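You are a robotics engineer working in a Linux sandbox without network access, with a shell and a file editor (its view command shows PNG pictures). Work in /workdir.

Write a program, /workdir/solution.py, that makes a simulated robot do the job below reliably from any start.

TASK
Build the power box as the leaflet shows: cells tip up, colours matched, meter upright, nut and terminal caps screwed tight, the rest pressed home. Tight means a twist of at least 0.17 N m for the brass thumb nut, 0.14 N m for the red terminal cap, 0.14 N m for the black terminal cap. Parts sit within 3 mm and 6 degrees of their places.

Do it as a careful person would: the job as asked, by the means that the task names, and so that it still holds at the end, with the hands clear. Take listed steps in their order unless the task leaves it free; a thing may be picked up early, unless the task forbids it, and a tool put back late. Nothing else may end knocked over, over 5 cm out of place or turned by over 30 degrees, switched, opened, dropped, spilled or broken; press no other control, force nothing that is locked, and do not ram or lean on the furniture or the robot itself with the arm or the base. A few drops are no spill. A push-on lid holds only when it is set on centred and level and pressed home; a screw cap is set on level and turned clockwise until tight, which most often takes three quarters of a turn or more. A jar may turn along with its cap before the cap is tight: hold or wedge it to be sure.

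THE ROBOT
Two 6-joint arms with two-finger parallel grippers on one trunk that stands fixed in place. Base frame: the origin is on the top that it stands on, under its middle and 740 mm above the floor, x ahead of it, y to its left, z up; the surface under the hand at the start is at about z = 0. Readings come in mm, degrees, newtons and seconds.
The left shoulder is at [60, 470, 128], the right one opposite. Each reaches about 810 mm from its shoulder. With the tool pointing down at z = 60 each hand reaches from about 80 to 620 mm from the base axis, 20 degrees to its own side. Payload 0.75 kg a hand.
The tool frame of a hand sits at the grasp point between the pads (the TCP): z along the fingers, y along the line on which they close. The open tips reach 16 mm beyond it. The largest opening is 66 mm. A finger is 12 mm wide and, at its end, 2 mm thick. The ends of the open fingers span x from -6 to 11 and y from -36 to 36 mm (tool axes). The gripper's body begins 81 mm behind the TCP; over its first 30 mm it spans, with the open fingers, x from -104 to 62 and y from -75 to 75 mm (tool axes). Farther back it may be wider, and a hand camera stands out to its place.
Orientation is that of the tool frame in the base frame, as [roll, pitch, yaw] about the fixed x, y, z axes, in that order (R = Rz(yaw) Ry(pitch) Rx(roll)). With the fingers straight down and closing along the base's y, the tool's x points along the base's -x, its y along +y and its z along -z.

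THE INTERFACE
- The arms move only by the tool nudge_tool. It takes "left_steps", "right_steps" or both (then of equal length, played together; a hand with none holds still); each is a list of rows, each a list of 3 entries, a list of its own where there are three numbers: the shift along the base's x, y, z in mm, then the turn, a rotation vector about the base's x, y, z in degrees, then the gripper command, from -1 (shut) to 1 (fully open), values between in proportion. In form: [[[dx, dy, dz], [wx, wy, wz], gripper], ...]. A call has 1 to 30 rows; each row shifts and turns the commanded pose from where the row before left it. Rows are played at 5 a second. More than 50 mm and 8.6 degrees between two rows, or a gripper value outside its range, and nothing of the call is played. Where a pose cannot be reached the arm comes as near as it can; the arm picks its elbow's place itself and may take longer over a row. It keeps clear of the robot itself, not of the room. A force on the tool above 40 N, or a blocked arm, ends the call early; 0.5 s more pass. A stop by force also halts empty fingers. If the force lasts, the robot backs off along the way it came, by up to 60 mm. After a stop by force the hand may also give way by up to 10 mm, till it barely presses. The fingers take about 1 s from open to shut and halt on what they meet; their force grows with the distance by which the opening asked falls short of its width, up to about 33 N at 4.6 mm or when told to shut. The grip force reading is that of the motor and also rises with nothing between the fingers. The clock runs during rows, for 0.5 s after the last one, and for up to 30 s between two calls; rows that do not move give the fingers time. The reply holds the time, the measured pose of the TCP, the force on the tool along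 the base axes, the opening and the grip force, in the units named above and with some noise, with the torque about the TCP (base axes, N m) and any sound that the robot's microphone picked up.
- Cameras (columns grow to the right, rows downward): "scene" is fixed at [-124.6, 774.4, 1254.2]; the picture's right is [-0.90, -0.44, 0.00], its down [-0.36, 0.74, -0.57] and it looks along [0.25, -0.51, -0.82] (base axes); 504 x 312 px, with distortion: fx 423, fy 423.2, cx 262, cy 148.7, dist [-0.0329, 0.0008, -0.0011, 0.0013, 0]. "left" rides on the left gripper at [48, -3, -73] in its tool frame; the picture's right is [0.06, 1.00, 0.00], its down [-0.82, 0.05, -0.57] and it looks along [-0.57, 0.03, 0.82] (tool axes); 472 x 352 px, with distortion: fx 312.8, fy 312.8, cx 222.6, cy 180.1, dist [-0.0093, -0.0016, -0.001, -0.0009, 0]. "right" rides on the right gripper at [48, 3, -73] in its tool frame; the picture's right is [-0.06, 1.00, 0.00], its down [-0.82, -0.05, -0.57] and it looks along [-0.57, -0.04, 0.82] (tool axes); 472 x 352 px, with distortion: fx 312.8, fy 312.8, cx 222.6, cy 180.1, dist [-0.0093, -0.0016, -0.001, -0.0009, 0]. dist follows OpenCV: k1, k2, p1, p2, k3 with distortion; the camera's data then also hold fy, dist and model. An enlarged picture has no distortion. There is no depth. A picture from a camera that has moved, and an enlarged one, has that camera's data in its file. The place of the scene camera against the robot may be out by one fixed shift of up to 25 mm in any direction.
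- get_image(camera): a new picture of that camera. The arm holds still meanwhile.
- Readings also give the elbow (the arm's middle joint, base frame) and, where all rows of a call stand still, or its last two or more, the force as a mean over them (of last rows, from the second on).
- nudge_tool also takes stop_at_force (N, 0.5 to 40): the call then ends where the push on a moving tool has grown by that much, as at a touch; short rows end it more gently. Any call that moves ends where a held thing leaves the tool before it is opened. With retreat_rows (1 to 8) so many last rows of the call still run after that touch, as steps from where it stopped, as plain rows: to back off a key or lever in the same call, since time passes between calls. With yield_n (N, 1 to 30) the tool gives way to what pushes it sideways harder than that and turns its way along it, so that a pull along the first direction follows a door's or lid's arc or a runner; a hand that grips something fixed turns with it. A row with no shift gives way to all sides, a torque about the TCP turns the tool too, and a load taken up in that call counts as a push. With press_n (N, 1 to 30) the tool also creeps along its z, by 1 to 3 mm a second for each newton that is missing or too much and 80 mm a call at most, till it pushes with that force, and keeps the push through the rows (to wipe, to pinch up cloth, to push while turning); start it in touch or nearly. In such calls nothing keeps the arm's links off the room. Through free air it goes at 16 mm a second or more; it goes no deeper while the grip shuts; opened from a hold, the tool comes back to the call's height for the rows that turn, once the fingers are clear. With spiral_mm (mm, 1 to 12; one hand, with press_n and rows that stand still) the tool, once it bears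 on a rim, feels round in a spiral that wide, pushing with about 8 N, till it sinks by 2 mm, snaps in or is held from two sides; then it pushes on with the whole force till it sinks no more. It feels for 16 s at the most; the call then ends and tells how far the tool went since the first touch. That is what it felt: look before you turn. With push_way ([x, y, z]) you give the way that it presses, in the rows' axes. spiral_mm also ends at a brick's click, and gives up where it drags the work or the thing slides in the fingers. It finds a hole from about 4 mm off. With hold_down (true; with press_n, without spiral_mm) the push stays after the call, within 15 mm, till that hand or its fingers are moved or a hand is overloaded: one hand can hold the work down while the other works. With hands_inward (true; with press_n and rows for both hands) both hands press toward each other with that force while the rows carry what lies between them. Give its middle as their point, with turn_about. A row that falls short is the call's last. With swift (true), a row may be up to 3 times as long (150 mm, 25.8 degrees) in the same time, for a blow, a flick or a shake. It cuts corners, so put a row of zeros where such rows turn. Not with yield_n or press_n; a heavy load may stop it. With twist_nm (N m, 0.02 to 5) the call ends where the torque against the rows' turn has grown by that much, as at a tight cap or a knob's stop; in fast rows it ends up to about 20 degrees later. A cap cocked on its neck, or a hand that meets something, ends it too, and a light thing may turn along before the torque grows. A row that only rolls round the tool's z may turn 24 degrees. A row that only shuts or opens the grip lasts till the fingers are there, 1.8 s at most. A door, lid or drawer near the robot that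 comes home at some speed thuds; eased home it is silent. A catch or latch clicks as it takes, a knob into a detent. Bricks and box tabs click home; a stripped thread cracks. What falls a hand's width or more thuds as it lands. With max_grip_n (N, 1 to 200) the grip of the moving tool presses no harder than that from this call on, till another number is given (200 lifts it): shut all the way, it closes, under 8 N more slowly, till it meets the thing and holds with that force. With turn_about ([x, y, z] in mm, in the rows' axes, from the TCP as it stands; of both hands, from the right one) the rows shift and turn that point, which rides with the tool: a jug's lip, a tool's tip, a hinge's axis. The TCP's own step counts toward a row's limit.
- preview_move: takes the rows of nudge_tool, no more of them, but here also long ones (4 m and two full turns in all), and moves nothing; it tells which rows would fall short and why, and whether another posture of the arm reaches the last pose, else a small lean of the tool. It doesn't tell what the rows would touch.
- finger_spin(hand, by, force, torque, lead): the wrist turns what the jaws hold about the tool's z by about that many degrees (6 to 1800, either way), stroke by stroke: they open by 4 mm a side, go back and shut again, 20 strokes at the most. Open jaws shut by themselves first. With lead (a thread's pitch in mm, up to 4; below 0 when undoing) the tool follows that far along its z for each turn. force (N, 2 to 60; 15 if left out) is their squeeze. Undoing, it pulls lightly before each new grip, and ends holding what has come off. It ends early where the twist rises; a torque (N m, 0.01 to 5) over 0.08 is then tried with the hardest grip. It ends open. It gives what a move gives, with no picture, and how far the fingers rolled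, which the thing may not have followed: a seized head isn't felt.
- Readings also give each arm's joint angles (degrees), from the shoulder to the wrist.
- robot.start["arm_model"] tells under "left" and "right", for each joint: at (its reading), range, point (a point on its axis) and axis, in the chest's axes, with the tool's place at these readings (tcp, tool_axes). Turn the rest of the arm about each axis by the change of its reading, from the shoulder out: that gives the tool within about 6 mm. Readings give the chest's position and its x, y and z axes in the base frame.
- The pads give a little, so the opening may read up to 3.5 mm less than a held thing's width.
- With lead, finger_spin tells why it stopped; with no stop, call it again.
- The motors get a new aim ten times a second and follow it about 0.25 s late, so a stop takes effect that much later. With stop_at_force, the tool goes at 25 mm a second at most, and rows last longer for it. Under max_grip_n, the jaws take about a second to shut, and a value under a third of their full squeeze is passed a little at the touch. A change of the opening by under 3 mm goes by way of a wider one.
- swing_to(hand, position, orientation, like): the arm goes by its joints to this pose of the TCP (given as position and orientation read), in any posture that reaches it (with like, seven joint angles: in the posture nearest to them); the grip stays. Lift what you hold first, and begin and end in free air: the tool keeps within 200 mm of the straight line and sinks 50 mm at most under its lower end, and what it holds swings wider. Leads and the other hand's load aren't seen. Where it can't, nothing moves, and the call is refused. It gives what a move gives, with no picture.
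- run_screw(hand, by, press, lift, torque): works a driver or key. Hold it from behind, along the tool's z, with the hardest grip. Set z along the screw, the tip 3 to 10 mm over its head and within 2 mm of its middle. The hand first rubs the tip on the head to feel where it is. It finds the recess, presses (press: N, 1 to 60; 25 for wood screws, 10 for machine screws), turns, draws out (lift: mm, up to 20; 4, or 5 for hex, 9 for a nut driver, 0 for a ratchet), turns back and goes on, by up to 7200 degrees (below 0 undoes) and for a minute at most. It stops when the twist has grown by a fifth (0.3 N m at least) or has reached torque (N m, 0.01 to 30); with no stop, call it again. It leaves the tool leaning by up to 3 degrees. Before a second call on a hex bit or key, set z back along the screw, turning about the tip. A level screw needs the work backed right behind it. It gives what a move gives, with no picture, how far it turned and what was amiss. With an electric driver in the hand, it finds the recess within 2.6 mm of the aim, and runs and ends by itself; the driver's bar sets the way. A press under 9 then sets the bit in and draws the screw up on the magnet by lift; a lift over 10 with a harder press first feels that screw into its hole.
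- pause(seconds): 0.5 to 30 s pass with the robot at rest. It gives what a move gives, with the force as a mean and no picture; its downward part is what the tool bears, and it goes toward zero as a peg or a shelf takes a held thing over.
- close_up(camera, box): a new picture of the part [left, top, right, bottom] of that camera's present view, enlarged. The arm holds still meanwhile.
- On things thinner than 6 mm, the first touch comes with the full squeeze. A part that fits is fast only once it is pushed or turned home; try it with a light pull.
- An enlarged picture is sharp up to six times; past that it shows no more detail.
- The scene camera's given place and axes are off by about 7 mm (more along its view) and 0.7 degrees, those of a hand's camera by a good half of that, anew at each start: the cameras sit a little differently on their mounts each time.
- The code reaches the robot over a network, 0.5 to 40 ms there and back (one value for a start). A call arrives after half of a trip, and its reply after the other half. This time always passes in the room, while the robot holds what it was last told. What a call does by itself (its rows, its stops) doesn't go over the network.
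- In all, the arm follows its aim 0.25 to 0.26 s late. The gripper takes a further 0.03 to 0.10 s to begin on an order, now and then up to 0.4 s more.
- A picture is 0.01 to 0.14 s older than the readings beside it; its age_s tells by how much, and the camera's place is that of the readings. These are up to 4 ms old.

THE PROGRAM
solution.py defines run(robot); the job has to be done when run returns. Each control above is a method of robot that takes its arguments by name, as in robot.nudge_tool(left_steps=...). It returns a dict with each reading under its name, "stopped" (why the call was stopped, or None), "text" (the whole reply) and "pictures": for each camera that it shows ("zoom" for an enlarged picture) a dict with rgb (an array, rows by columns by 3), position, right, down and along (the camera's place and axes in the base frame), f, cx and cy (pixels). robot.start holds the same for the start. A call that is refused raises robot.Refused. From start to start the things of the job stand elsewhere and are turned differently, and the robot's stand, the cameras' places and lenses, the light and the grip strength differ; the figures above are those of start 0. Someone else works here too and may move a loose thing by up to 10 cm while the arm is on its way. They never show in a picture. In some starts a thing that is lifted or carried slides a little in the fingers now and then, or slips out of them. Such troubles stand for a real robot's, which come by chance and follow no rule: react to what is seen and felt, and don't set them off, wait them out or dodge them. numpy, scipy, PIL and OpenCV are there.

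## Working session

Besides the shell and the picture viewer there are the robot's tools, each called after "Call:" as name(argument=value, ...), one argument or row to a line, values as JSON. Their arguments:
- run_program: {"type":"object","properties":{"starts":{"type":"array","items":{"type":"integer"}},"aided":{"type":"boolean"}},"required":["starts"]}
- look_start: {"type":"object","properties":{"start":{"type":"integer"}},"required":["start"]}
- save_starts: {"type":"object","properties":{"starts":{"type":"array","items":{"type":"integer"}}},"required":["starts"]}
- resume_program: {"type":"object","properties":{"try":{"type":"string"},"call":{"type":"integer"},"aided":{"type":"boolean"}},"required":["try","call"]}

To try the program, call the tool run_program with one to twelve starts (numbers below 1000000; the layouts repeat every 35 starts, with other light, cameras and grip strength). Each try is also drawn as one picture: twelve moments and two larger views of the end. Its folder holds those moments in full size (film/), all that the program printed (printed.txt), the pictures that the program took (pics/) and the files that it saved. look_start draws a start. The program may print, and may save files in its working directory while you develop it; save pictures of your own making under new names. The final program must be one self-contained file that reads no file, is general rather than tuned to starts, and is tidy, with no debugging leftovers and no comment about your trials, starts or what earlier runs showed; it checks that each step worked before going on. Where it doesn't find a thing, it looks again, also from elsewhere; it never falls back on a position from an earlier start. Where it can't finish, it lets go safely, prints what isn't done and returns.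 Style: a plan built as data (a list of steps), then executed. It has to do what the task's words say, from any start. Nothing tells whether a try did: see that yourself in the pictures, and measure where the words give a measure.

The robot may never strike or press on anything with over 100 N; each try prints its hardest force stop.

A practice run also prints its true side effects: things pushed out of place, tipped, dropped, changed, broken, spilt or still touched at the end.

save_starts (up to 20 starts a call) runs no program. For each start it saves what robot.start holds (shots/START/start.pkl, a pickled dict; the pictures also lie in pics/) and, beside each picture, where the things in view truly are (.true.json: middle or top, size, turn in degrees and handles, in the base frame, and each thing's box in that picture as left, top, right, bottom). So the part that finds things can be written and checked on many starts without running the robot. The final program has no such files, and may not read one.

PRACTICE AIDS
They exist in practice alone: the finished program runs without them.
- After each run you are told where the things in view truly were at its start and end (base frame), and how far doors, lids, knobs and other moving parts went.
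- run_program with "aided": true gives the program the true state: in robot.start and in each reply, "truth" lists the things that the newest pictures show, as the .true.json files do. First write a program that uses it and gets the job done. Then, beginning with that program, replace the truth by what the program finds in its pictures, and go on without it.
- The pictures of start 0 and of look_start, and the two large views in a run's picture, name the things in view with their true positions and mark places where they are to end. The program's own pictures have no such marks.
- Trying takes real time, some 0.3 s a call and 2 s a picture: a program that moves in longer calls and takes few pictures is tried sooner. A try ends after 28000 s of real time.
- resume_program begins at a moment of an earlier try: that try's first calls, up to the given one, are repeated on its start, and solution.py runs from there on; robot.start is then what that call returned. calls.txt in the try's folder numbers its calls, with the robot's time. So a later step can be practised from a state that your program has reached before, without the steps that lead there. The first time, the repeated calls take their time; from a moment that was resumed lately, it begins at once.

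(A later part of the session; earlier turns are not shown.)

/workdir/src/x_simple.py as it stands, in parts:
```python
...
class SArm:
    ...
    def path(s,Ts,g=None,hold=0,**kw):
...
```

Call:
run_program(
  starts=[423,424,425,426,427,428,429,430,431,432,433,434],
)

```text
start 423: the program ran to its end; ended at 1245 s after 1061 calls; force stops 0; side effects: none; picture: runs/056_start423/film.png
truly, at the start (base frame, mm): power box base middle [347.0, 4.0, 53.0], turned 87.0 degrees; battery cell middle [48.0, 105.0, 33.0], turned 110.0 degrees; battery cell middle [271.0, 265.0, 38.0], turned 32.0 degrees; battery cell middle [246.0, 30.0, 33.0], turned -178.0 degrees; battery cell middle [193.0, 133.0, 33.0], turned 162.0 degrees; battery cell middle [70.0, 173.0, 33.0], turned -2.0 degrees; battery cell middle [204.0, 323.0, 38.0], turned -28.0 degrees; contact plate middle [186.0, -151.0, 14.0], turned -104.0 degrees; brass thumb nut middle [189.0, -2.0, 8.0], turned 25.0 degrees; red fuse middle [289.0, 397.0, 17.0], turned -66.0 degrees; yellow fuse middle [398.0, 238.0, 17.0], turned -6.0 degrees; relay middle [322.0, 232.0, 24.0], turned -33.0 degrees; relay middle [473.0, 346.0, 18.0], turned 62.0 degrees; finned charger middle [130.0, 91.0, 8.0], turned -3.0 degrees; power box hood middle [490.0, -237.0, 68.0], turned 173.0 degrees; volt meter middle [91.0, -210.0, 13.0], turned 160.0 degrees
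truly, at the end (base frame, mm): power box base middle [346.0, 4.0, 53.0], turned 87.0 degrees; battery cell middle [317.0, -45.0, 52.0], turned 157.0 degrees; battery cell middle [318.0, -20.0, 52.0], turned 19.0 degrees; battery cell middle [315.0, -72.0, 52.0], turned -136.0 degrees; yellow fuse middle [375.0, 51.0, 38.0], turned -93.0 degrees; relay middle [323.0, 50.0, 40.0], turned -93.0 degrees; relay middle [321.0, 17.0, 40.0], turned 88.0 degrees; finned charger middle [351.0, 84.0, 49.0], turned -93.0 degrees; power box hood middle [346.0, 4.0, 80.0], turned 88.0 degrees; volt meter middle [322.0, 79.0, 115.0], turned 88.0 degrees; charging outlet middle [378.0, 77.0, 115.0], turned 87.0 degrees; switch knob middle [348.0, 40.0, 125.0], turned -45.0 degrees; red terminal cap middle [374.0, -67.0, 129.0], turned 177.0 degrees; black terminal cap middle [314.0, -64.0, 129.0], turned 36.0 degrees; funnel lid middle [400.0, 475.0, 14.0], turned -90.0 degrees; charcoal cartridge middle [305.0, 525.0, 22.0], turned -90.0 degrees
The power box is built.

start 424: the program ran to its end; ended at 1300 s after 1169 calls; force stops 0; side effects: none; picture: runs/056_start424/film.png
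truly, at the start (base frame, mm): power box base middle [343.0, -24.0, 53.0], turned -89.0 degrees; battery cell middle [276.0, 370.0, 33.0], turned 124.0 degrees; battery cell middle [386.0, 395.0, 33.0], turned -101.0 degrees; battery cell middle [296.0, 294.0, 38.0], turned 34.0 degrees; battery cell middle [332.0, 117.0, 9.0], turned 0.0 degrees; battery cell middle [382.0, 290.0, 38.0], turned 9.0 degrees; contact plate middle [263.0, -231.0, 14.0], turned -99.0 degrees; brass thumb nut middle [167.0, -322.0, 8.0], turned 157.0 degrees; red fuse middle [433.0, 209.0, 22.0], turned -123.0 degrees; blue fuse middle [481.0, 232.0, 17.0], turned -175.0 degrees; yellow fuse middle [206.0, 13.0, 17.0], turned -9.0 degrees; relay middle [164.0, 32.0, 18.0], turned 128.0 degrees; relay middle [453.0, 107.0, 18.0], turned 72.0 degrees; finned charger middle [453.0, 27.0, 8.0], turned 161.0 degrees; power box hood middle [495.0, -410.0, 68.0], turned -54.0 degrees; volt meter middle [112.0, -203.0, 13.0], turned -41.0 degrees
truly, at the end (base frame, mm): power box base middle [343.0, -23.0, 53.0], turned -89.0 degrees; battery cell middle [314.0, 53.0, 52.0], turned -50.0 degrees; battery cell middle [315.0, 1.0, 52.0], turned -158.0 degrees; battery cell middle [368.0, 54.0, 52.0], turned -23.0 degrees; contact plate middle [341.0, 27.0, 89.0], turned -89.0 degrees; relay middle [370.0, -67.0, 40.0], turned 1.0 degrees; finned charger middle [345.0, -103.0, 49.0], turned -89.0 degrees; power box hood middle [343.0, -23.0, 80.0], turned -89.0 degrees; volt meter middle [373.0, -97.0, 115.0], turned -88.0 degrees; charging outlet middle [317.0, -98.0, 115.0], turned -88.0 degrees; switch knob middle [344.0, -59.0, 125.0], turned 124.0 degrees; red terminal cap middle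 [311.0, 46.0, 129.0], turned -72.0 degrees; black terminal cap middle [371.0, 47.0, 129.0], turned -55.0 degrees; charcoal cartridge middle [355.0, 475.0, 22.0], turned -90.0 degrees; funnel lid middle [450.0, 425.0, 14.0], turned -90.0 degrees; gravel cartridge middle [260.0, 475.0, 22.0], turned -90.0 degrees
The power box is built.

start 425: the program ran to its end; ended at 1149 s after 1012 calls; force stops 0; side effects: none; picture: runs/056_start425/film.png
truly, at the start (base frame, mm): power box base middle [273.0, -79.0, 53.0], turned -85.0 degrees; battery cell middle [119.0, 307.0, 33.0], turned 34.0 degrees; battery cell middle [238.0, 318.0, 9.0], turned 179.0 degrees; battery cell middle [51.0, 203.0, 33.0], turned 30.0 degrees; battery cell middle [382.0, 234.0, 38.0], turned 72.0 degrees; battery cell middle [167.0, 200.0, 33.0], turned -73.0 degrees; battery cell middle [129.0, 251.0, 33.0], turned -65.0 degrees; contact plate middle [246.0, -285.0, 14.0], turned -93.0 degrees; brass thumb nut middle [231.0, -449.0, 8.0], turned -16.0 degrees; red fuse middle [397.0, 56.0, 17.0], turned 64.0 degrees; blue fuse middle [369.0, -18.0, 17.0], turned -1.0 degrees; yellow fuse middle [145.0, -83.0, 17.0], turned -63.0 degrees; relay middle [124.0, 16.0, 18.0], turned 122.0 degrees; relay middle [416.0, 8.0, 18.0], turned -174.0 degrees; finned charger middle [325.0, 334.0, 8.0], turned 115.0 degrees; power box hood middle [371.0, -326.0, 68.0], turned -82.0 degrees
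truly, at the end (base frame, mm): power box base middle [272.0, -79.0, 53.0], turned -85.0 degrees; battery cell middle [297.0, -51.0, 52.0], turned 42.0 degrees; red fuse middle [245.0, -87.0, 38.0], turned 95.0 degrees; blue fuse middle [247.0, -108.0, 38.0], turned 95.0 degrees; relay middle [302.0, -121.0, 40.0], turned -85.0 degrees; finned charger middle [280.0, -159.0, 49.0], turned 95.0 degrees; power box hood middle [272.0, -79.0, 80.0], turned -85.0 degrees; volt meter middle [307.0, -150.0, 115.0], turned -84.0 degrees; charging outlet middle [251.0, -155.0, 115.0], turned -85.0 degrees; switch knob middle [276.0, -115.0, 125.0], turned 124.0 degrees; red terminal cap middle [236.0, -12.0, 129.0], turned 28.0 degrees; black terminal cap middle [296.0, -7.0, 129.0], turned 11.0 degrees; charcoal cartridge middle [305.0, 425.0, 22.0], turned -90.0 degrees; thumb nut middle [405.0, 455.0, 8.0], turned -90.0 degrees; funnel lid middle [400.0, 375.0, 14.0], turned -90.0 degrees; sand cartridge middle [305.0, 515.0, 22.0], turned -90.0 degrees
The power box is built.

start 426: the program ran to its end; ended at 1203 s after 1078 calls; force stops 0; side effects: none; picture: runs/056_start426/film.png
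truly, at the start (base frame, mm): power box base middle [345.0, -10.0, 53.0], turned -90.0 degrees; battery cell middle [153.0, 159.0, 33.0], turned 34.0 degrees; battery cell middle [453.0, 45.0, 33.0], turned -55.0 degrees; battery cell middle [368.0, 202.0, 38.0], turned -155.0 degrees; battery cell middle [232.0, 404.0, 33.0], turned 115.0 degrees; battery cell middle [304.0, 311.0, 38.0], turned 85.0 degrees; battery cell middle [215.0, 122.0, 33.0], turned 81.0 degrees; contact plate middle [322.0, -174.0, 14.0], turned -92.0 degrees; brass thumb nut middle [187.0, -107.0, 8.0], turned -114.0 degrees; red fuse middle [148.0, 242.0, 17.0], turned 125.0 degrees; blue fuse middle [366.0, 388.0, 15.0], turned 5.0 degrees; yellow fuse middle [61.0, 254.0, 17.0], turned 32.0 degrees; relay middle [493.0, 333.0, 18.0], turned -119.0 degrees; relay middle [303.0, 385.0, 18.0], turned 97.0 degrees; finned charger middle [162.0, 9.0, 8.0], turned 4.0 degrees; power box hood middle [478.0, -348.0, 68.0], turned -32.0 degrees
truly, at the end (base frame, mm): power box base middle [344.0, -9.0, 53.0], turned -90.0 degrees; battery cell middle [371.0, 16.0, 52.0], turned 118.0 degrees; battery cell middle [317.0, 15.0, 52.0], turned 57.0 degrees; blue fuse middle [317.0, -36.0, 38.0], turned -91.0 degrees; relay middle [370.0, -53.0, 40.0], turned -89.0 degrees; relay middle [370.0, -20.0, 40.0], turned 1.0 degrees; power box hood middle [344.0, -9.0, 80.0], turned -89.0 degrees; volt meter middle [373.0, -83.0, 115.0], turned -89.0 degrees; charging outlet middle [317.0, -83.0, 115.0], turned -89.0 degrees; switch knob middle [345.0, -45.0, 125.0], turned -21.0 degrees; red terminal cap middle [313.0, 61.0, 129.0], turned 143.0 degrees; black terminal cap middle [373.0,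 61.0, 129.0], turned 80.0 degrees; charcoal cartridge middle [355.0, 475.0, 22.0], turned -90.0 degrees; funnel lid middle [450.0, 425.0, 14.0], turned -90.0 degrees; gravel cartridge middle [260.0, 475.0, 22.0], turned -90.0 degrees; thumb nut middle [455.0, 505.0, 8.0], turned -90.0 degrees
The power box is built.

start 427: the program ran to its end; ended at 1212 s after 1058 calls; force stops 0; side effects: none; picture: runs/056_start427/film.png
truly, at the start (base frame, mm): power box base middle [410.0, -190.0, 53.0], turned -107.0 degrees; battery cell middle [293.0, -2.0, 38.0], turned 100.0 degrees; battery cell middle [526.0, 74.0, 33.0], turned -54.0 degrees; battery cell middle [287.0, -140.0, 33.0], turned 5.0 degrees; battery cell middle [188.0, 61.0, 33.0], turned -120.0 degrees; battery cell middle [468.0, 154.0, 33.0], turned -114.0 degrees; battery cell middle [200.0, -123.0, 33.0], turned -86.0 degrees; contact plate middle [254.0, -415.0, 14.0], turned -84.0 degrees; brass thumb nut middle [361.0, -643.0, 8.0], turned 173.0 degrees; red fuse middle [102.0, -122.0, 17.0], turned -143.0 degrees; blue fuse middle [173.0, 8.0, 17.0], turned -13.0 degrees; yellow fuse middle [254.0, -187.0, 17.0], turned -23.0 degrees; relay middle [373.0, 189.0, 18.0], turned -154.0 degrees; relay middle [268.0, -259.0, 18.0], turned 156.0 degrees; finned charger middle [185.0, -253.0, 8.0], turned -37.0 degrees; power box hood middle [540.0, -563.0, 68.0], turned 101.0 degrees
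truly, at the end (base frame, mm): power box base middle [409.0, -191.0, 53.0], turned -107.0 degrees; battery cell middle [391.0, -159.0, 52.0], turned 136.0 degrees; battery cell middle [406.0, -109.0, 52.0], turned -13.0 degrees; battery cell middle [399.0, -134.0, 52.0], turned -109.0 degrees; red fuse middle [381.0, -188.0, 38.0], turned 73.0 degrees; blue fuse middle [375.0, -208.0, 38.0], turned -107.0 degrees; yellow fuse middle [369.0, -228.0, 38.0], turned 73.0 degrees; finned charger middle [386.0, -267.0, 49.0], turned 73.0 degrees; power box hood middle [409.0, -191.0, 80.0], turned -108.0 degrees; volt meter middle [414.0, -270.0, 115.0], turned -107.0 degrees; charging outlet middle [360.0, -252.0, 115.0], turned 72.0 degrees; switch knob middle [398.0, -225.0, 125.0], turned 137.0 degrees; red terminal cap middle [402.0, -115.0, 129.0], turned -37.0 degrees; black terminal cap middle [459.0, -133.0, 129.0], turned -131.0 degrees; sand cartridge middle [355.0, 365.0, 22.0], turned -90.0 degrees; filter stand middle [345.0, 520.0, 111.0], turned -90.0 degrees
The power box is built.

start 428: the program ran to its end; ended at 1196 s after 1007 calls; force stops 0; side effects: none; picture: runs/056_start428/film.png
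truly, at the start (base frame, mm): power box base middle [345.0, 42.0, 53.0], turned -90.0 degrees; battery cell middle [288.0, 461.0, 33.0], turned 145.0 degrees; battery cell middle [357.0, 455.0, 33.0], turned 132.0 degrees; battery cell middle [244.0, 43.0, 33.0], turned -76.0 degrees; battery cell middle [539.0, 312.0, 33.0], turned -125.0 degrees; contact plate middle [240.0, -176.0, 14.0], turned -97.0 degrees; brass thumb nut middle [145.0, 45.0, 8.0], turned -94.0 degrees; blue fuse middle [395.0, 409.0, 17.0], turned -108.0 degrees; yellow fuse middle [520.0, 440.0, 17.0], turned -84.0 degrees; relay middle [451.0, 58.0, 18.0], turned -71.0 degrees; relay middle [136.0, 184.0, 18.0], turned -30.0 degrees; finned charger middle [477.0, 362.0, 11.0], turned -180.0 degrees; power box hood middle [410.0, -187.0, 68.0], turned -91.0 degrees; volt meter middle [202.0, -17.0, 13.0], turned -118.0 degrees; charging outlet middle [207.0, -260.0, 13.0], turned -114.0 degrees; switch knob middle [441.0, -11.0, 9.0], turned -5.0 degrees
truly, at the end (base frame, mm): power box base middle [341.0, 46.0, 53.0], turned -88.0 degrees; battery cell middle [313.0, 70.0, 52.0], turned -115.0 degrees; battery cell middle [366.0, 124.0, 52.0], turned 76.0 degrees; battery cell middle [311.0, 122.0, 52.0], turned 36.0 degrees; contact plate middle [339.0, 97.0, 89.0], turned -88.0 degrees; red fuse middle [315.0, 39.0, 38.0], turned -88.0 degrees; blue fuse middle [315.0, 18.0, 38.0], turned 92.0 degrees; yellow fuse middle [315.0, -3.0, 38.0], turned 91.0 degrees; finned charger middle [343.0, -34.0, 50.0], turned -88.0 degrees; power box hood middle [341.0, 46.0, 80.0], turned -88.0 degrees; volt meter middle [371.0, -27.0, 115.0], turned -89.0 degrees; charging outlet middle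 [315.0, -29.0, 115.0], turned -88.0 degrees; switch knob middle [342.0, 10.0, 125.0], turned -67.0 degrees; red terminal cap middle [309.0, 115.0, 129.0], turned -112.0 degrees; black terminal cap middle [369.0, 117.0, 129.0], turned 178.0 degrees; charcoal cartridge middle [355.0, 525.0, 22.0], turned -90.0 degrees
The power box is built.

start 429: the program ran to its end; ended at 1296 s after 1131 calls; force stops 0; side effects: none; picture: runs/056_start429/film.png
truly, at the start (base frame, mm): power box base middle [345.0, 40.0, 53.0], turned -90.0 degrees; battery cell middle [495.0, 324.0, 33.0], turned -92.0 degrees; battery cell middle [177.0, 46.0, 33.0], turned -39.0 degrees; battery cell middle [253.0, 20.0, 33.0], turned -49.0 degrees; battery cell middle [197.0, -50.0, 33.0], turned -151.0 degrees; contact plate middle [282.0, -147.0, 14.0], turned -101.0 degrees; brass thumb nut middle [296.0, -265.0, 8.0], turned 13.0 degrees; red fuse middle [275.0, 412.0, 17.0], turned -179.0 degrees; blue fuse middle [484.0, 227.0, 17.0], turned -47.0 degrees; yellow fuse middle [209.0, 415.0, 17.0], turned 154.0 degrees; relay middle [442.0, 155.0, 18.0], turned -178.0 degrees; relay middle [355.0, 246.0, 23.0], turned 75.0 degrees; finned charger middle [471.0, 83.0, 8.0], turned 140.0 degrees; power box hood middle [406.0, -190.0, 68.0], turned -99.0 degrees; volt meter middle [340.0, -355.0, 13.0], turned -148.0 degrees; charging outlet middle [197.0, -242.0, 13.0], turned 20.0 degrees
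truly, at the end (base frame, mm): power box base middle [344.0, 42.0, 53.0], turned -90.0 degrees; blue fuse middle [317.0, 15.0, 38.0], turned -90.0 degrees; relay middle [370.0, 31.0, 40.0], turned 90.0 degrees; relay middle [370.0, -2.0, 41.0], turned 0.0 degrees; finned charger middle [344.0, -38.0, 50.0], turned -91.0 degrees; power box hood middle [344.0, 42.0, 80.0], turned -90.0 degrees; volt meter middle [373.0, -32.0, 115.0], turned -90.0 degrees; charging outlet middle [317.0, -32.0, 115.0], turned 90.0 degrees; switch knob middle [344.0, 6.0, 125.0], turned -113.0 degrees; red terminal cap middle [314.0, 112.0, 129.0], turned -66.0 degrees; black terminal cap middle [374.0, 112.0, 129.0], turned 5.0 degrees; charcoal cartridge middle [355.0, 525.0, 22.0], turned -90.0 degrees; funnel lid middle [450.0, 475.0, 14.0], turned -90.0 degrees; gravel cartridge middle [260.0, 525.0, 22.0], turned -90.0 degrees; parts holder middle [349.0, 286.0, 10.0], turned -87.0 degrees; thumb nut middle [455.0, 555.0, 8.0], turned -90.0 degrees
The power box is built.

start 430: the program ran to its end; ended at 1187 s after 1112 calls; force stops 0; side effects: none; picture: runs/056_start430/film.png
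truly, at the start (base frame, mm): power box base middle [239.0, -71.0, 53.0], turned -179.0 degrees; battery cell middle [551.0, 274.0, 33.0], turned -63.0 degrees; battery cell middle [116.0, 200.0, 33.0], turned 36.0 degrees; battery cell middle [314.0, 110.0, 33.0], turned 134.0 degrees; battery cell middle [488.0, 150.0, 33.0], turned 85.0 degrees; battery cell middle [383.0, 160.0, 38.0], turned 179.0 degrees; contact plate middle [250.0, -193.0, 14.0], turned -90.0 degrees; brass thumb nut middle [356.0, -184.0, 8.0], turned -156.0 degrees; red fuse middle [314.0, 45.0, 17.0], turned 109.0 degrees; blue fuse middle [92.0, 96.0, 17.0], turned -42.0 degrees; relay middle [432.0, -69.0, 18.0], turned 97.0 degrees; relay middle [358.0, 107.0, 18.0], turned -66.0 degrees; finned charger middle [178.0, 121.0, 8.0], turned -87.0 degrees; power box hood middle [472.0, -346.0, 68.0], turned -117.0 degrees; volt meter middle [186.0, -315.0, 13.0], turned -53.0 degrees; charging outlet middle [85.0, -45.0, 13.0], turned 94.0 degrees
truly, at the end (base frame, mm): power box base middle [238.0, -74.0, 53.0], turned 179.0 degrees; battery cell middle [264.0, -47.0, 52.0], turned 142.0 degrees; battery cell middle [263.0, -101.0, 52.0], turned -173.0 degrees; brass thumb nut middle [289.0, -75.0, 100.0], turned 160.0 degrees; red fuse middle [232.0, -47.0, 39.0], turned -1.0 degrees; relay middle [227.0, -100.0, 41.0], turned 89.0 degrees; relay middle [194.0, -100.0, 40.0], turned -90.0 degrees; power box hood middle [238.0, -74.0, 80.0], turned 179.0 degrees; volt meter middle [164.0, -100.0, 115.0], turned 180.0 degrees; charging outlet middle [165.0, -44.0, 115.0], turned 179.0 degrees; switch knob middle [202.0, -73.0, 125.0], turned -30.0 degrees; red terminal cap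 middle [309.0, -45.0, 129.0], turned -151.0 degrees; black terminal cap middle [308.0, -105.0, 129.0], turned 104.0 degrees; charcoal cartridge middle [355.0, 475.0, 22.0], turned -90.0 degrees; funnel lid middle [450.0, 425.0, 14.0], turned -90.0 degrees; gravel cartridge middle [260.0, 475.0, 22.0], turned -90.0 degrees
The power box is built.

start 431: the program ran to its end; ended at 1177 s after 1035 calls; force stops 0; side effects: none; picture: runs/056_start431/film.png
truly, at the start (base frame, mm): power box base middle [364.0, -1.0, 53.0], turned -93.0 degrees; battery cell middle [429.0, 414.0, 38.0], turned 89.0 degrees; battery cell middle [364.0, 188.0, 33.0], turned 60.0 degrees; battery cell middle [265.0, 236.0, 38.0], turned -71.0 degrees; battery cell middle [51.0, 270.0, 33.0], turned -133.0 degrees; battery cell middle [274.0, 188.0, 33.0], turned -132.0 degrees; battery cell middle [248.0, 76.0, 33.0], turned 149.0 degrees; contact plate middle [224.0, -147.0, 14.0], turned -106.0 degrees; brass thumb nut middle [141.0, -114.0, 8.0], turned -68.0 degrees; red fuse middle [126.0, 27.0, 17.0], turned 0.0 degrees; blue fuse middle [244.0, 139.0, 17.0], turned 9.0 degrees; yellow fuse middle [185.0, 59.0, 17.0], turned 146.0 degrees; relay middle [158.0, 216.0, 18.0], turned 144.0 degrees; relay middle [188.0, 306.0, 18.0], turned 95.0 degrees; finned charger middle [182.0, 135.0, 8.0], turned 161.0 degrees; power box hood middle [410.0, -272.0, 68.0], turned -21.0 degrees
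truly, at the end (base frame, mm): power box base middle [363.0, 0.0, 53.0], turned -93.0 degrees; battery cell middle [340.0, 52.0, 52.0], turned 66.0 degrees; power box hood middle [363.0, 0.0, 80.0], turned -93.0 degrees; volt meter middle [388.0, -75.0, 115.0], turned -93.0 degrees; charging outlet middle [332.0, -73.0, 115.0], turned -93.0 degrees; switch knob middle [362.0, -36.0, 125.0], turned 21.0 degrees; red terminal cap middle [337.0, 71.0, 129.0], turned -49.0 degrees; black terminal cap middle [397.0, 68.0, 129.0], turned -169.0 degrees; funnel lid middle [400.0, 475.0, 14.0], turned -90.0 degrees; charcoal cartridge middle [305.0, 525.0, 22.0], turned -90.0 degrees; parts holder middle [349.0, 321.0, 10.0], turned -86.0 degrees; thumb nut middle [405.0, 555.0, 8.0], turned -90.0 degrees; gravel cartridge middle [210.0, 525.0, 22.0], turned -90.0 degrees; sand cartridge middle [305.0, 615.0, 22.0], turned -90.0 degrees; thumb nut middle [405.0, 620.0, 8.0], turned -90.0 degrees; plate rest middle [224.0, -147.0, 5.0], turned -106.0 degrees
The power box is built.

start 432: the program ran to its end; ended at 1267 s after 1132 calls; force stops 0; side effects: none; picture: runs/056_start432/film.png
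truly, at the start (base frame, mm): power box base middle [345.0, -10.0, 53.0], turned -90.0 degrees; battery cell middle [454.0, 298.0, 33.0], turned -146.0 degrees; battery cell middle [179.0, 165.0, 33.0], turned -61.0 degrees; battery cell middle [473.0, 189.0, 9.0], turned -94.0 degrees; battery cell middle [209.0, 214.0, 9.0], turned -83.0 degrees; battery cell middle [146.0, 205.0, 33.0], turned -156.0 degrees; contact plate middle [329.0, -216.0, 14.0], turned -98.0 degrees; brass thumb nut middle [165.0, -147.0, 8.0], turned 32.0 degrees; red fuse middle [314.0, 397.0, 17.0], turned -134.0 degrees; blue fuse middle [350.0, 329.0, 22.0], turned 5.0 degrees; yellow fuse middle [390.0, 412.0, 17.0], turned -8.0 degrees; relay middle [219.0, 53.0, 18.0], turned 62.0 degrees; relay middle [102.0, 6.0, 18.0], turned 127.0 degrees; finned charger middle [460.0, 87.0, 8.0], turned -56.0 degrees; power box hood middle [487.0, -313.0, 68.0], turned -81.0 degrees; volt meter middle [363.0, -332.0, 13.0], turned -121.0 degrees
truly, at the end (base frame, mm): power box base middle [345.0, -10.0, 53.0], turned -90.0 degrees; battery cell middle [318.0, 68.0, 52.0], turned 118.0 degrees; battery cell middle [318.0, 15.0, 52.0], turned -33.0 degrees; battery cell middle [318.0, 41.0, 52.0], turned -126.0 degrees; contact plate middle [345.0, 42.0, 89.0], turned -89.0 degrees; red fuse middle [317.0, -15.0, 38.0], turned 90.0 degrees; blue fuse middle [318.0, -36.0, 38.0], turned -90.0 degrees; yellow fuse middle [317.0, -57.0, 38.0], turned 90.0 degrees; finned charger middle [343.0, -90.0, 49.0], turned -90.0 degrees; power box hood middle [345.0, -10.0, 80.0], turned -90.0 degrees; volt meter middle [373.0, -84.0, 115.0], turned -90.0 degrees; charging outlet middle [317.0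, -84.0, 115.0], turned 91.0 degrees; switch knob middle [345.0, -46.0, 125.0], turned -5.0 degrees; red terminal cap middle [314.0, 60.0, 129.0], turned -90.0 degrees; black terminal cap middle [374.0, 60.0, 129.0], turned 134.0 degrees; charcoal cartridge middle [355.0, 475.0, 22.0], turned -90.0 degrees
The power box is built.

start 433: the program ran to its end; ended at 1344 s after 1136 calls; force stops 0; side effects: none; picture: runs/056_start433/film.png
truly, at the start (base frame, mm): power box base middle [404.0, -24.0, 53.0], turned -104.0 degrees; battery cell middle [352.0, 306.0, 38.0], turned -57.0 degrees; battery cell middle [44.0, 193.0, 33.0], turned -126.0 degrees; battery cell middle [245.0, 136.0, 33.0], turned 143.0 degrees; battery cell middle [107.0, 94.0, 33.0], turned 111.0 degrees; battery cell middle [299.0, 400.0, 33.0], turned -110.0 degrees; battery cell middle [250.0, 15.0, 33.0], turned 100.0 degrees; contact plate middle [258.0, -163.0, 14.0], turned -94.0 degrees; brass thumb nut middle [249.0, -283.0, 8.0], turned -98.0 degrees; red fuse middle [344.0, 197.0, 10.0], turned 21.0 degrees; blue fuse middle [489.0, 334.0, 17.0], turned 125.0 degrees; yellow fuse middle [325.0, 289.0, 24.0], turned -110.0 degrees; relay middle [145.0, 20.0, 18.0], turned -123.0 degrees; relay middle [126.0, -67.0, 18.0], turned 74.0 degrees; finned charger middle [227.0, 391.0, 8.0], turned -8.0 degrees; power box hood middle [410.0, -272.0, 68.0], turned -86.0 degrees
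truly, at the end (base frame, mm): power box base middle [378.0, 3.0, 53.0], turned -104.0 degrees; relay middle [400.0, -14.0, 40.0], turned 76.0 degrees; finned charger middle [358.0, -75.0, 49.0], turned -104.0 degrees; power box hood middle [378.0, 3.0, 80.0], turned -104.0 degrees; volt meter middle [387.0, -76.0, 115.0], turned -105.0 degrees; charging outlet middle [332.0, -62.0, 115.0], turned -104.0 degrees; switch knob middle [369.0, -32.0, 125.0], turned -87.0 degrees; red terminal cap middle [366.0, 78.0, 129.0], turned 115.0 degrees; black terminal cap middle [424.0, 63.0, 129.0], turned 23.0 degrees; charcoal cartridge middle [355.0, 475.0, 22.0], turned -90.0 degrees; funnel lid middle [450.0, 425.0, 14.0], turned -90.0 degrees; gravel cartridge middle [260.0, 475.0, 22.0], turned -90.0 degrees; thumb nut middle [455.0, 505.0, 8.0], turned -90.0 degrees; sand cartridge middle [355.0, 565.0, 22.0], turned -90.0 degrees; parts holder middle [348.0, 263.0, 10.0], turned -89.0 degrees; thumb nut middle [455.0, 570.0, 8.0], turned -90.0 degrees
The power box is built.

start 434: the program ran to its end; ended at 1208 s after 1080 calls; force stops 0; side effects: none; picture: runs/056_start434/film.png
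truly, at the start (base frame, mm): power box base middle [347.0, -127.0, 53.0], turned -178.0 degrees; battery cell middle [288.0, -1.0, 33.0], turned -111.0 degrees; battery cell middle [506.0, 237.0, 33.0], turned 38.0 degrees; battery cell middle [419.0, 45.0, 33.0], turned -165.0 degrees; battery cell middle [145.0, 188.0, 33.0], turned 53.0 degrees; battery cell middle [126.0, 258.0, 33.0], turned -82.0 degrees; contact plate middle [216.0, -249.0, 14.0], turned -89.0 degrees; brass thumb nut middle [93.0, -123.0, 8.0], turned 116.0 degrees; red fuse middle [211.0, 102.0, 22.0], turned 171.0 degrees; yellow fuse middle [80.0, 17.0, 17.0], turned -107.0 degrees; relay middle [163.0, 30.0, 18.0], turned 8.0 degrees; finned charger middle [70.0, 189.0, 8.0], turned -39.0 degrees; power box hood middle [385.0, -310.0, 68.0], turned -90.0 degrees; volt meter middle [257.0, -448.0, 13.0], turned 180.0 degrees; charging outlet middle [249.0, -374.0, 13.0], turned -75.0 degrees; switch knob middle [306.0, -463.0, 9.0], turned 0.0 degrees
truly, at the end (base frame, mm): power box base middle [346.0, -129.0, 53.0], turned -179.0 degrees; battery cell middle [422.0, -100.0, 52.0], turned 156.0 degrees; battery cell middle [397.0, -101.0, 52.0], turned 46.0 degrees; battery cell middle [371.0, -101.0, 52.0], turned -123.0 degrees; contact plate middle [397.0, -128.0, 89.0], turned -178.0 degrees; red fuse middle [340.0, -101.0, 38.0], turned 1.0 degrees; blue fuse middle [319.0, -102.0, 38.0], turned 1.0 degrees; yellow fuse middle [298.0, -103.0, 38.0], turned 1.0 degrees; relay middle [336.0, -155.0, 40.0], turned -88.0 degrees; relay middle [303.0, -156.0, 40.0], turned 1.0 degrees; finned charger middle [266.0, -130.0, 49.0], turned 1.0 degrees; power box hood middle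 [346.0, -129.0, 80.0], turned -179.0 degrees; volt meter middle [273.0, -158.0, 115.0], turned -178.0 degrees; charging outlet middle [272.0, -102.0, 115.0], turned 1.0 degrees; switch knob middle [310.0, -130.0, 125.0], turned 10.0 degrees; red terminal cap middle [416.0, -97.0, 129.0], turned 84.0 degrees
The power box is built.
```

```bash
cd /workdir && diff solution.py bak/final_056.py && echo same && wc -l solution.py && ls runs | grep '^056' && ls runs/056_start432
```

```text
same
2607 solution.py
056_start423
056_start424
056_start425
056_start426
056_start427
056_start428
056_start429
056_start430
056_start431
056_start432
056_start433
056_start434
calls.txt
film
film.png
pics
printed.txt
solution.py
```

```bash
cd /workdir && for d in runs/056_start*; do echo "== $d"; cat $d/printed.txt | head -20; done; grep -n -E "open\(|np\.load|pickle|imread|imwrite|truth" solution.py | head
```

```text
== runs/056_start423
The power box is built.
== runs/056_start424
The power box is built.
== runs/056_start425
The power box is built.
== runs/056_start426
The power box is built.
== runs/056_start427
The power box is built.
== runs/056_start428
The power box is built.
== runs/056_start429
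The power box is built.
== runs/056_start430
The power box is built.
== runs/056_start431
The power box is built.
== runs/056_start432
The power box is built.
== runs/056_start433
The power box is built.
== runs/056_start434
The power box is built.
959:        self.open(min(self.opening + 1 + slack, WIDEST))
961:    def open(self, width):
1253:            arm.open(arm.grip)
1744:                    arm.open(WIDEST)
1973:        arm.open(0)
1975:            arm.open(min(leg.width + 12, WIDEST))
2318:        arm.open(0)
2348:            arm.open(0)
2350:                arm.open(width)
2360:            arm.open(width)
```

View /workdir/runs/056_start432/film.png

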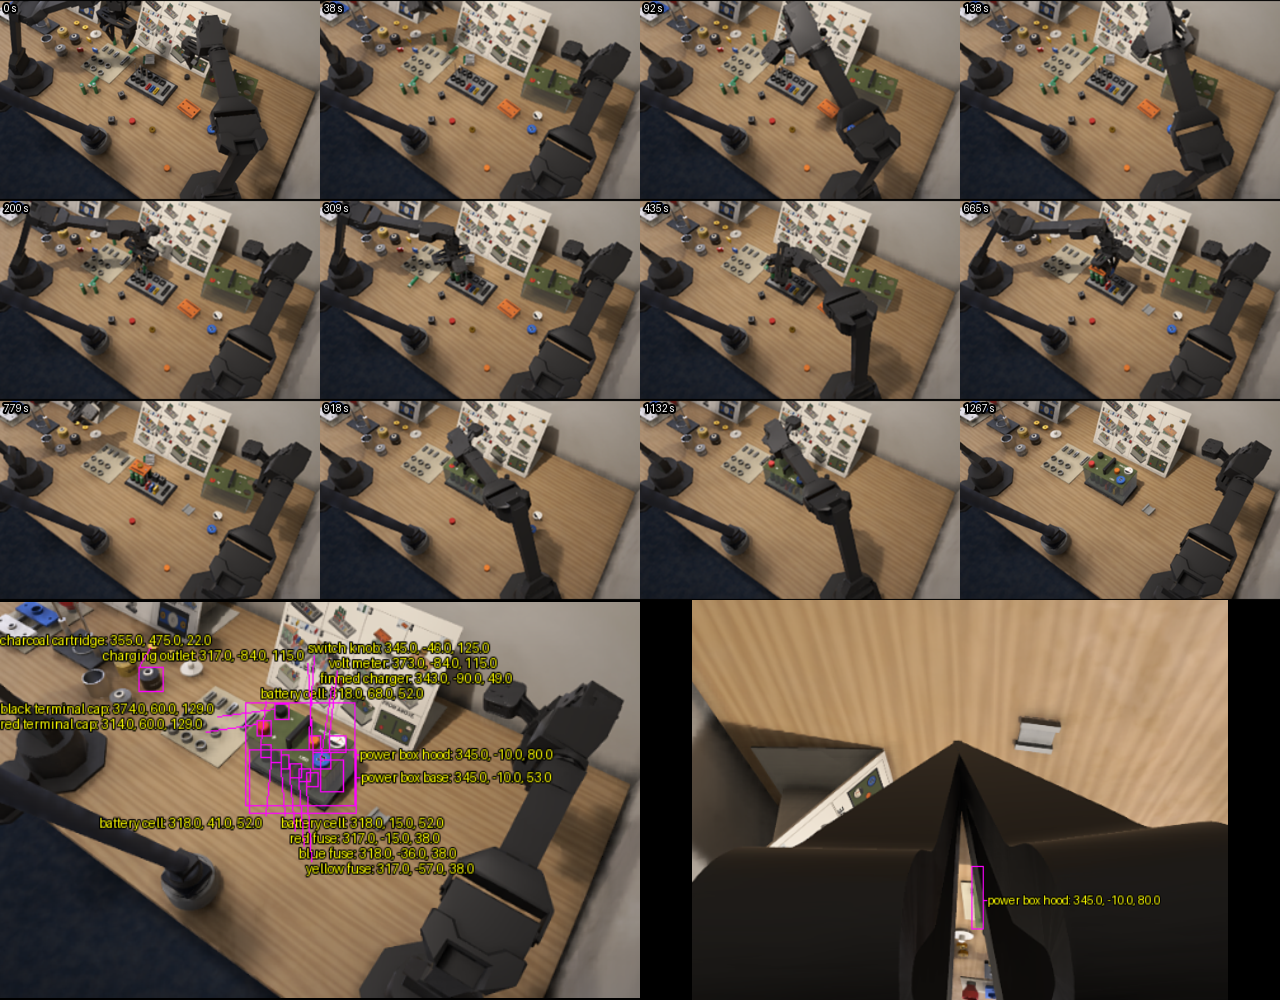

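```bash
cd /workdir && ls runs/056_start432/film; ls runs/056_start432/pics | wc -l; ls runs/056_start432/pics | tail -8; head -c 1500 runs/056_start432/calls.txt; echo; cat pv.py; grep -n "^PLAN" -A 30 solution.py
```

```text
00_0s.png
01_38s.png
02_92s.png
03_138s.png
04_200s.png
05_309s.png
06_435s.png
07_665s.png
08_779s.png
09_918s.png
10_1132s.png
11_1267s.png
824
982_zoom.json
982_zoom.png
987_zoom.json
987_zoom.png
988_zoom.json
988_zoom.png
992_zoom.json
992_zoom.png
1 3.4 s nudge_tool
2 6.7 s nudge_tool
3 10.2 s nudge_tool
4 10.2 s close_up
5 12.6 s nudge_tool
6 12.6 s close_up
7 12.7 s close_up
8 15.1 s nudge_tool
9 15.1 s close_up
10 16.8 s nudge_tool
11 16.9 s close_up
12 16.9 s close_up
13 20.7 s nudge_tool
14 20.7 s close_up
15 20.7 s close_up
16 23.3 s nudge_tool
17 23.3 s close_up
18 23.4 s close_up
19 26.8 s nudge_tool
20 26.9 s close_up
21 26.9 s close_up
22 31.9 s nudge_tool
23 35.3 s nudge_tool
24 35.3 s close_up
25 35.4 s close_up
26 37.5 s nudge_tool
27 37.5 s close_up
28 39.1 s nudge_tool
29 39.1 s close_up
30 39.2 s close_up
31 41.5 s nudge_tool
32 41.5 s close_up
33 41.6 s close_up
34 45.0 s nudge_tool
35 45.0 s close_up
36 45.0 s close_up
37 48.0 s nudge_tool
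38 48.0 s close_up
39 48.1 s close_up
40 54.1 s nudge_tool
41 54.1 s close_up
42 54.4 s close_up
43 55.0 s close_up
44 55.6 s close_up
45 56.4 s close_up
46 56.6 s close_up
47 57.2 s close_up
48 57.4 s close_up
49 57.7 s close_up
50 58.1 s close_up
51 58.8 s close_up
52 58.8 s close_up
53 58.9 s close_up
54 58.9 s close_up
55 59.0 s close_up
56 59.0 s close_up
57 59.1 s close_up
58 59.1 s close_up
59 59.9 s close_up
60 61.9 s nudge_tool
61 61.9 s close_up
62 62.2 s close_up
63 62.9 s close_up
64 63.3 s close_up
65 63.6 s close_up
66 64.0 s close_up
67 64.5 s close_up
68 65.1 s close_up
69 65.2 s close_up
70 65.4 s close_up
71 65.5 s close_up
72 65.5 s close_up
73 65.6 s close_up
74 65.6 s close_up
75 66.0 s close_up
76 66.6 s close_up
77 67.3 s close_up
78 67.9 s cl
# pv.py RUN t0 t1 [cols] : montage of a final run's pictures
import sys,glob,json,cv2,numpy as np,os
run=sys.argv[1].replace('_','_start');t0,t1=float(sys.argv[2]),float(sys.argv[3]);cols=int(sys.argv[4]) if len(sys.argv)>4 else 5
L=[l.split() for l in open(f'runs/{run}/calls.txt')]
P=[l for l in L if l[3] in('close_up','get_image')]
F=sorted(glob.glob(f'runs/{run}/pics/*.png'),key=lambda f:int(os.path.basename(f).split('_')[0]))
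F=F[len(F)-len(P):]
ims=[]
W=1500//cols
for l,f in zip(P,F):
    if t0<=float(l[1])<=t1:
        im=cv2.imread(f);h,w=im.shape[:2];s=min(W/w,W*.75/h);im=cv2.resize(im,None,fx=s,fy=s,interpolation=cv2.INTER_AREA);c=np.zeros((int(W*.75)+1,W,3),np.uint8);c[:im.shape[0],:im.shape[1]]=im
        j=json.load(open(f[:-3]+'json'))
        cv2.putText(c,f'{l[0]} {l[1]}s',(3,14),0,.5,(0,255,255),1);ims.append(c);print(l[0],l[1],os.path.basename(f),np.round(j['position']))
while len(ims)%cols: ims.append(ims[0]*0)
cv2.imwrite('/tmp/a.png',np.vstack([np.hstack(ims[i:i+cols]) for i in range(0,len(ims),cols)]))
2576:PLAN = [
2577-    *[Step("cell", "base", (x, y, 20), 17.5) for x, y in CELL_PLACES],
2578-    Step("plate", "base", (-51, 0, 85), 21),
2579-    Step("nut", "base", (-51, 0, 93), 13, turns=6, twist=0.17),
2580-    *[Step(f"{name} fuse", "base", (x, -27, 21), 11, snaps=True) for name, (x, _) in FUSE_PLACES.items()],
2581-    *[Step("relay", "base", (x, 26, 22), 10, snaps=True) for x in (11, 44)],
2582-    Step("charger", "base", (80, 0, 20), 12, snaps=True),
2583-    Step("hood", "base", (0, 0, 12), 8, snaps=True),
2584-    Step("knob", "hood", (36, 0, 104), 12, snaps=True),
2585-    Step("outlet", "hood", (74, -28, 90), 14, snaps=True),
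2586-    Step("meter", "hood", (74, 28, 90), 14, snaps=True),
2587-    Step("red cap", "hood", (-70, -30, 107), 12, turns=4, twist=0.14),
2588-    Step("black cap", "hood", (-70, 30, 107), 12, turns=4, twist=0.14),
2589-]
2590-
2591-
2592-def run(robot):
2593-    builder, done = Builder(robot), 0
2594-    try:
2595-        builder.persist(builder.prepare)
2596-        for step in PLAN:
2597-            builder.carry_out(step)
2598-            done += 1
2599-        builder.persist(builder.finish)
2600-        unheard = builder.unheard + builder.open_catches()
2601-        print("The power box is built" + (f", but {unheard} of its catches were not heard to take." if unheard > 0 else "."))
2602-    except TROUBLES as trouble:
2603-        print(f"Stopped: {trouble}. Not done: " + ", ".join([step.part for step in PLAN[done:]] + ["the last press on the hood"]))
2604-    try:
2605-        builder.persist(builder.stand_back)
2606-    except TROUBLES as trouble:
```

```bash
cd /workdir && cat > /tmp/ends.py <<'E'
import glob,cv2,numpy as np,os
ims=[]
for d in sorted(glob.glob('runs/056_start*')):
    f=sorted(glob.glob(d+'/film/*.png'))[-1]
    im=cv2.imread(f); im=cv2.resize(im,(504,312))
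    cv2.putText(im,d[-3:],(4,300),0,.7,(0,255,255),2); ims.append(im)
cv2.imwrite('/tmp/ends.png',np.vstack([np.hstack(ims[i:i+3]) for i in range(0,12,3)]))
ims=[]
for d in sorted(glob.glob('runs/056_start*')):
    F=sorted(glob.glob(d+'/pics/*.png'),key=lambda f:int(os.path.basename(f).split('_')[0]))
    im=cv2.imread(F[-1]);h,w=im.shape[:2];s=min(400/w,300/h);im=cv2.resize(im,None,fx=s,fy=s,interpolation=cv2.INTER_AREA);c=np.zeros((301,401,3),np.uint8);c[:im.shape[0],:im.shape[1]]=im
    cv2.putText(c,d[-3:],(4,20),0,.7,(0,255,255),2); ims.append(c)
cv2.imwrite('/tmp/last.png',np.vstack([np.hstack(ims[i:i+4]) for i in range(0,12,4)]))
E
./py /tmp/ends.py; ./py pv.py 056_432 520 680 7 | wc -l
```

```text
27
```

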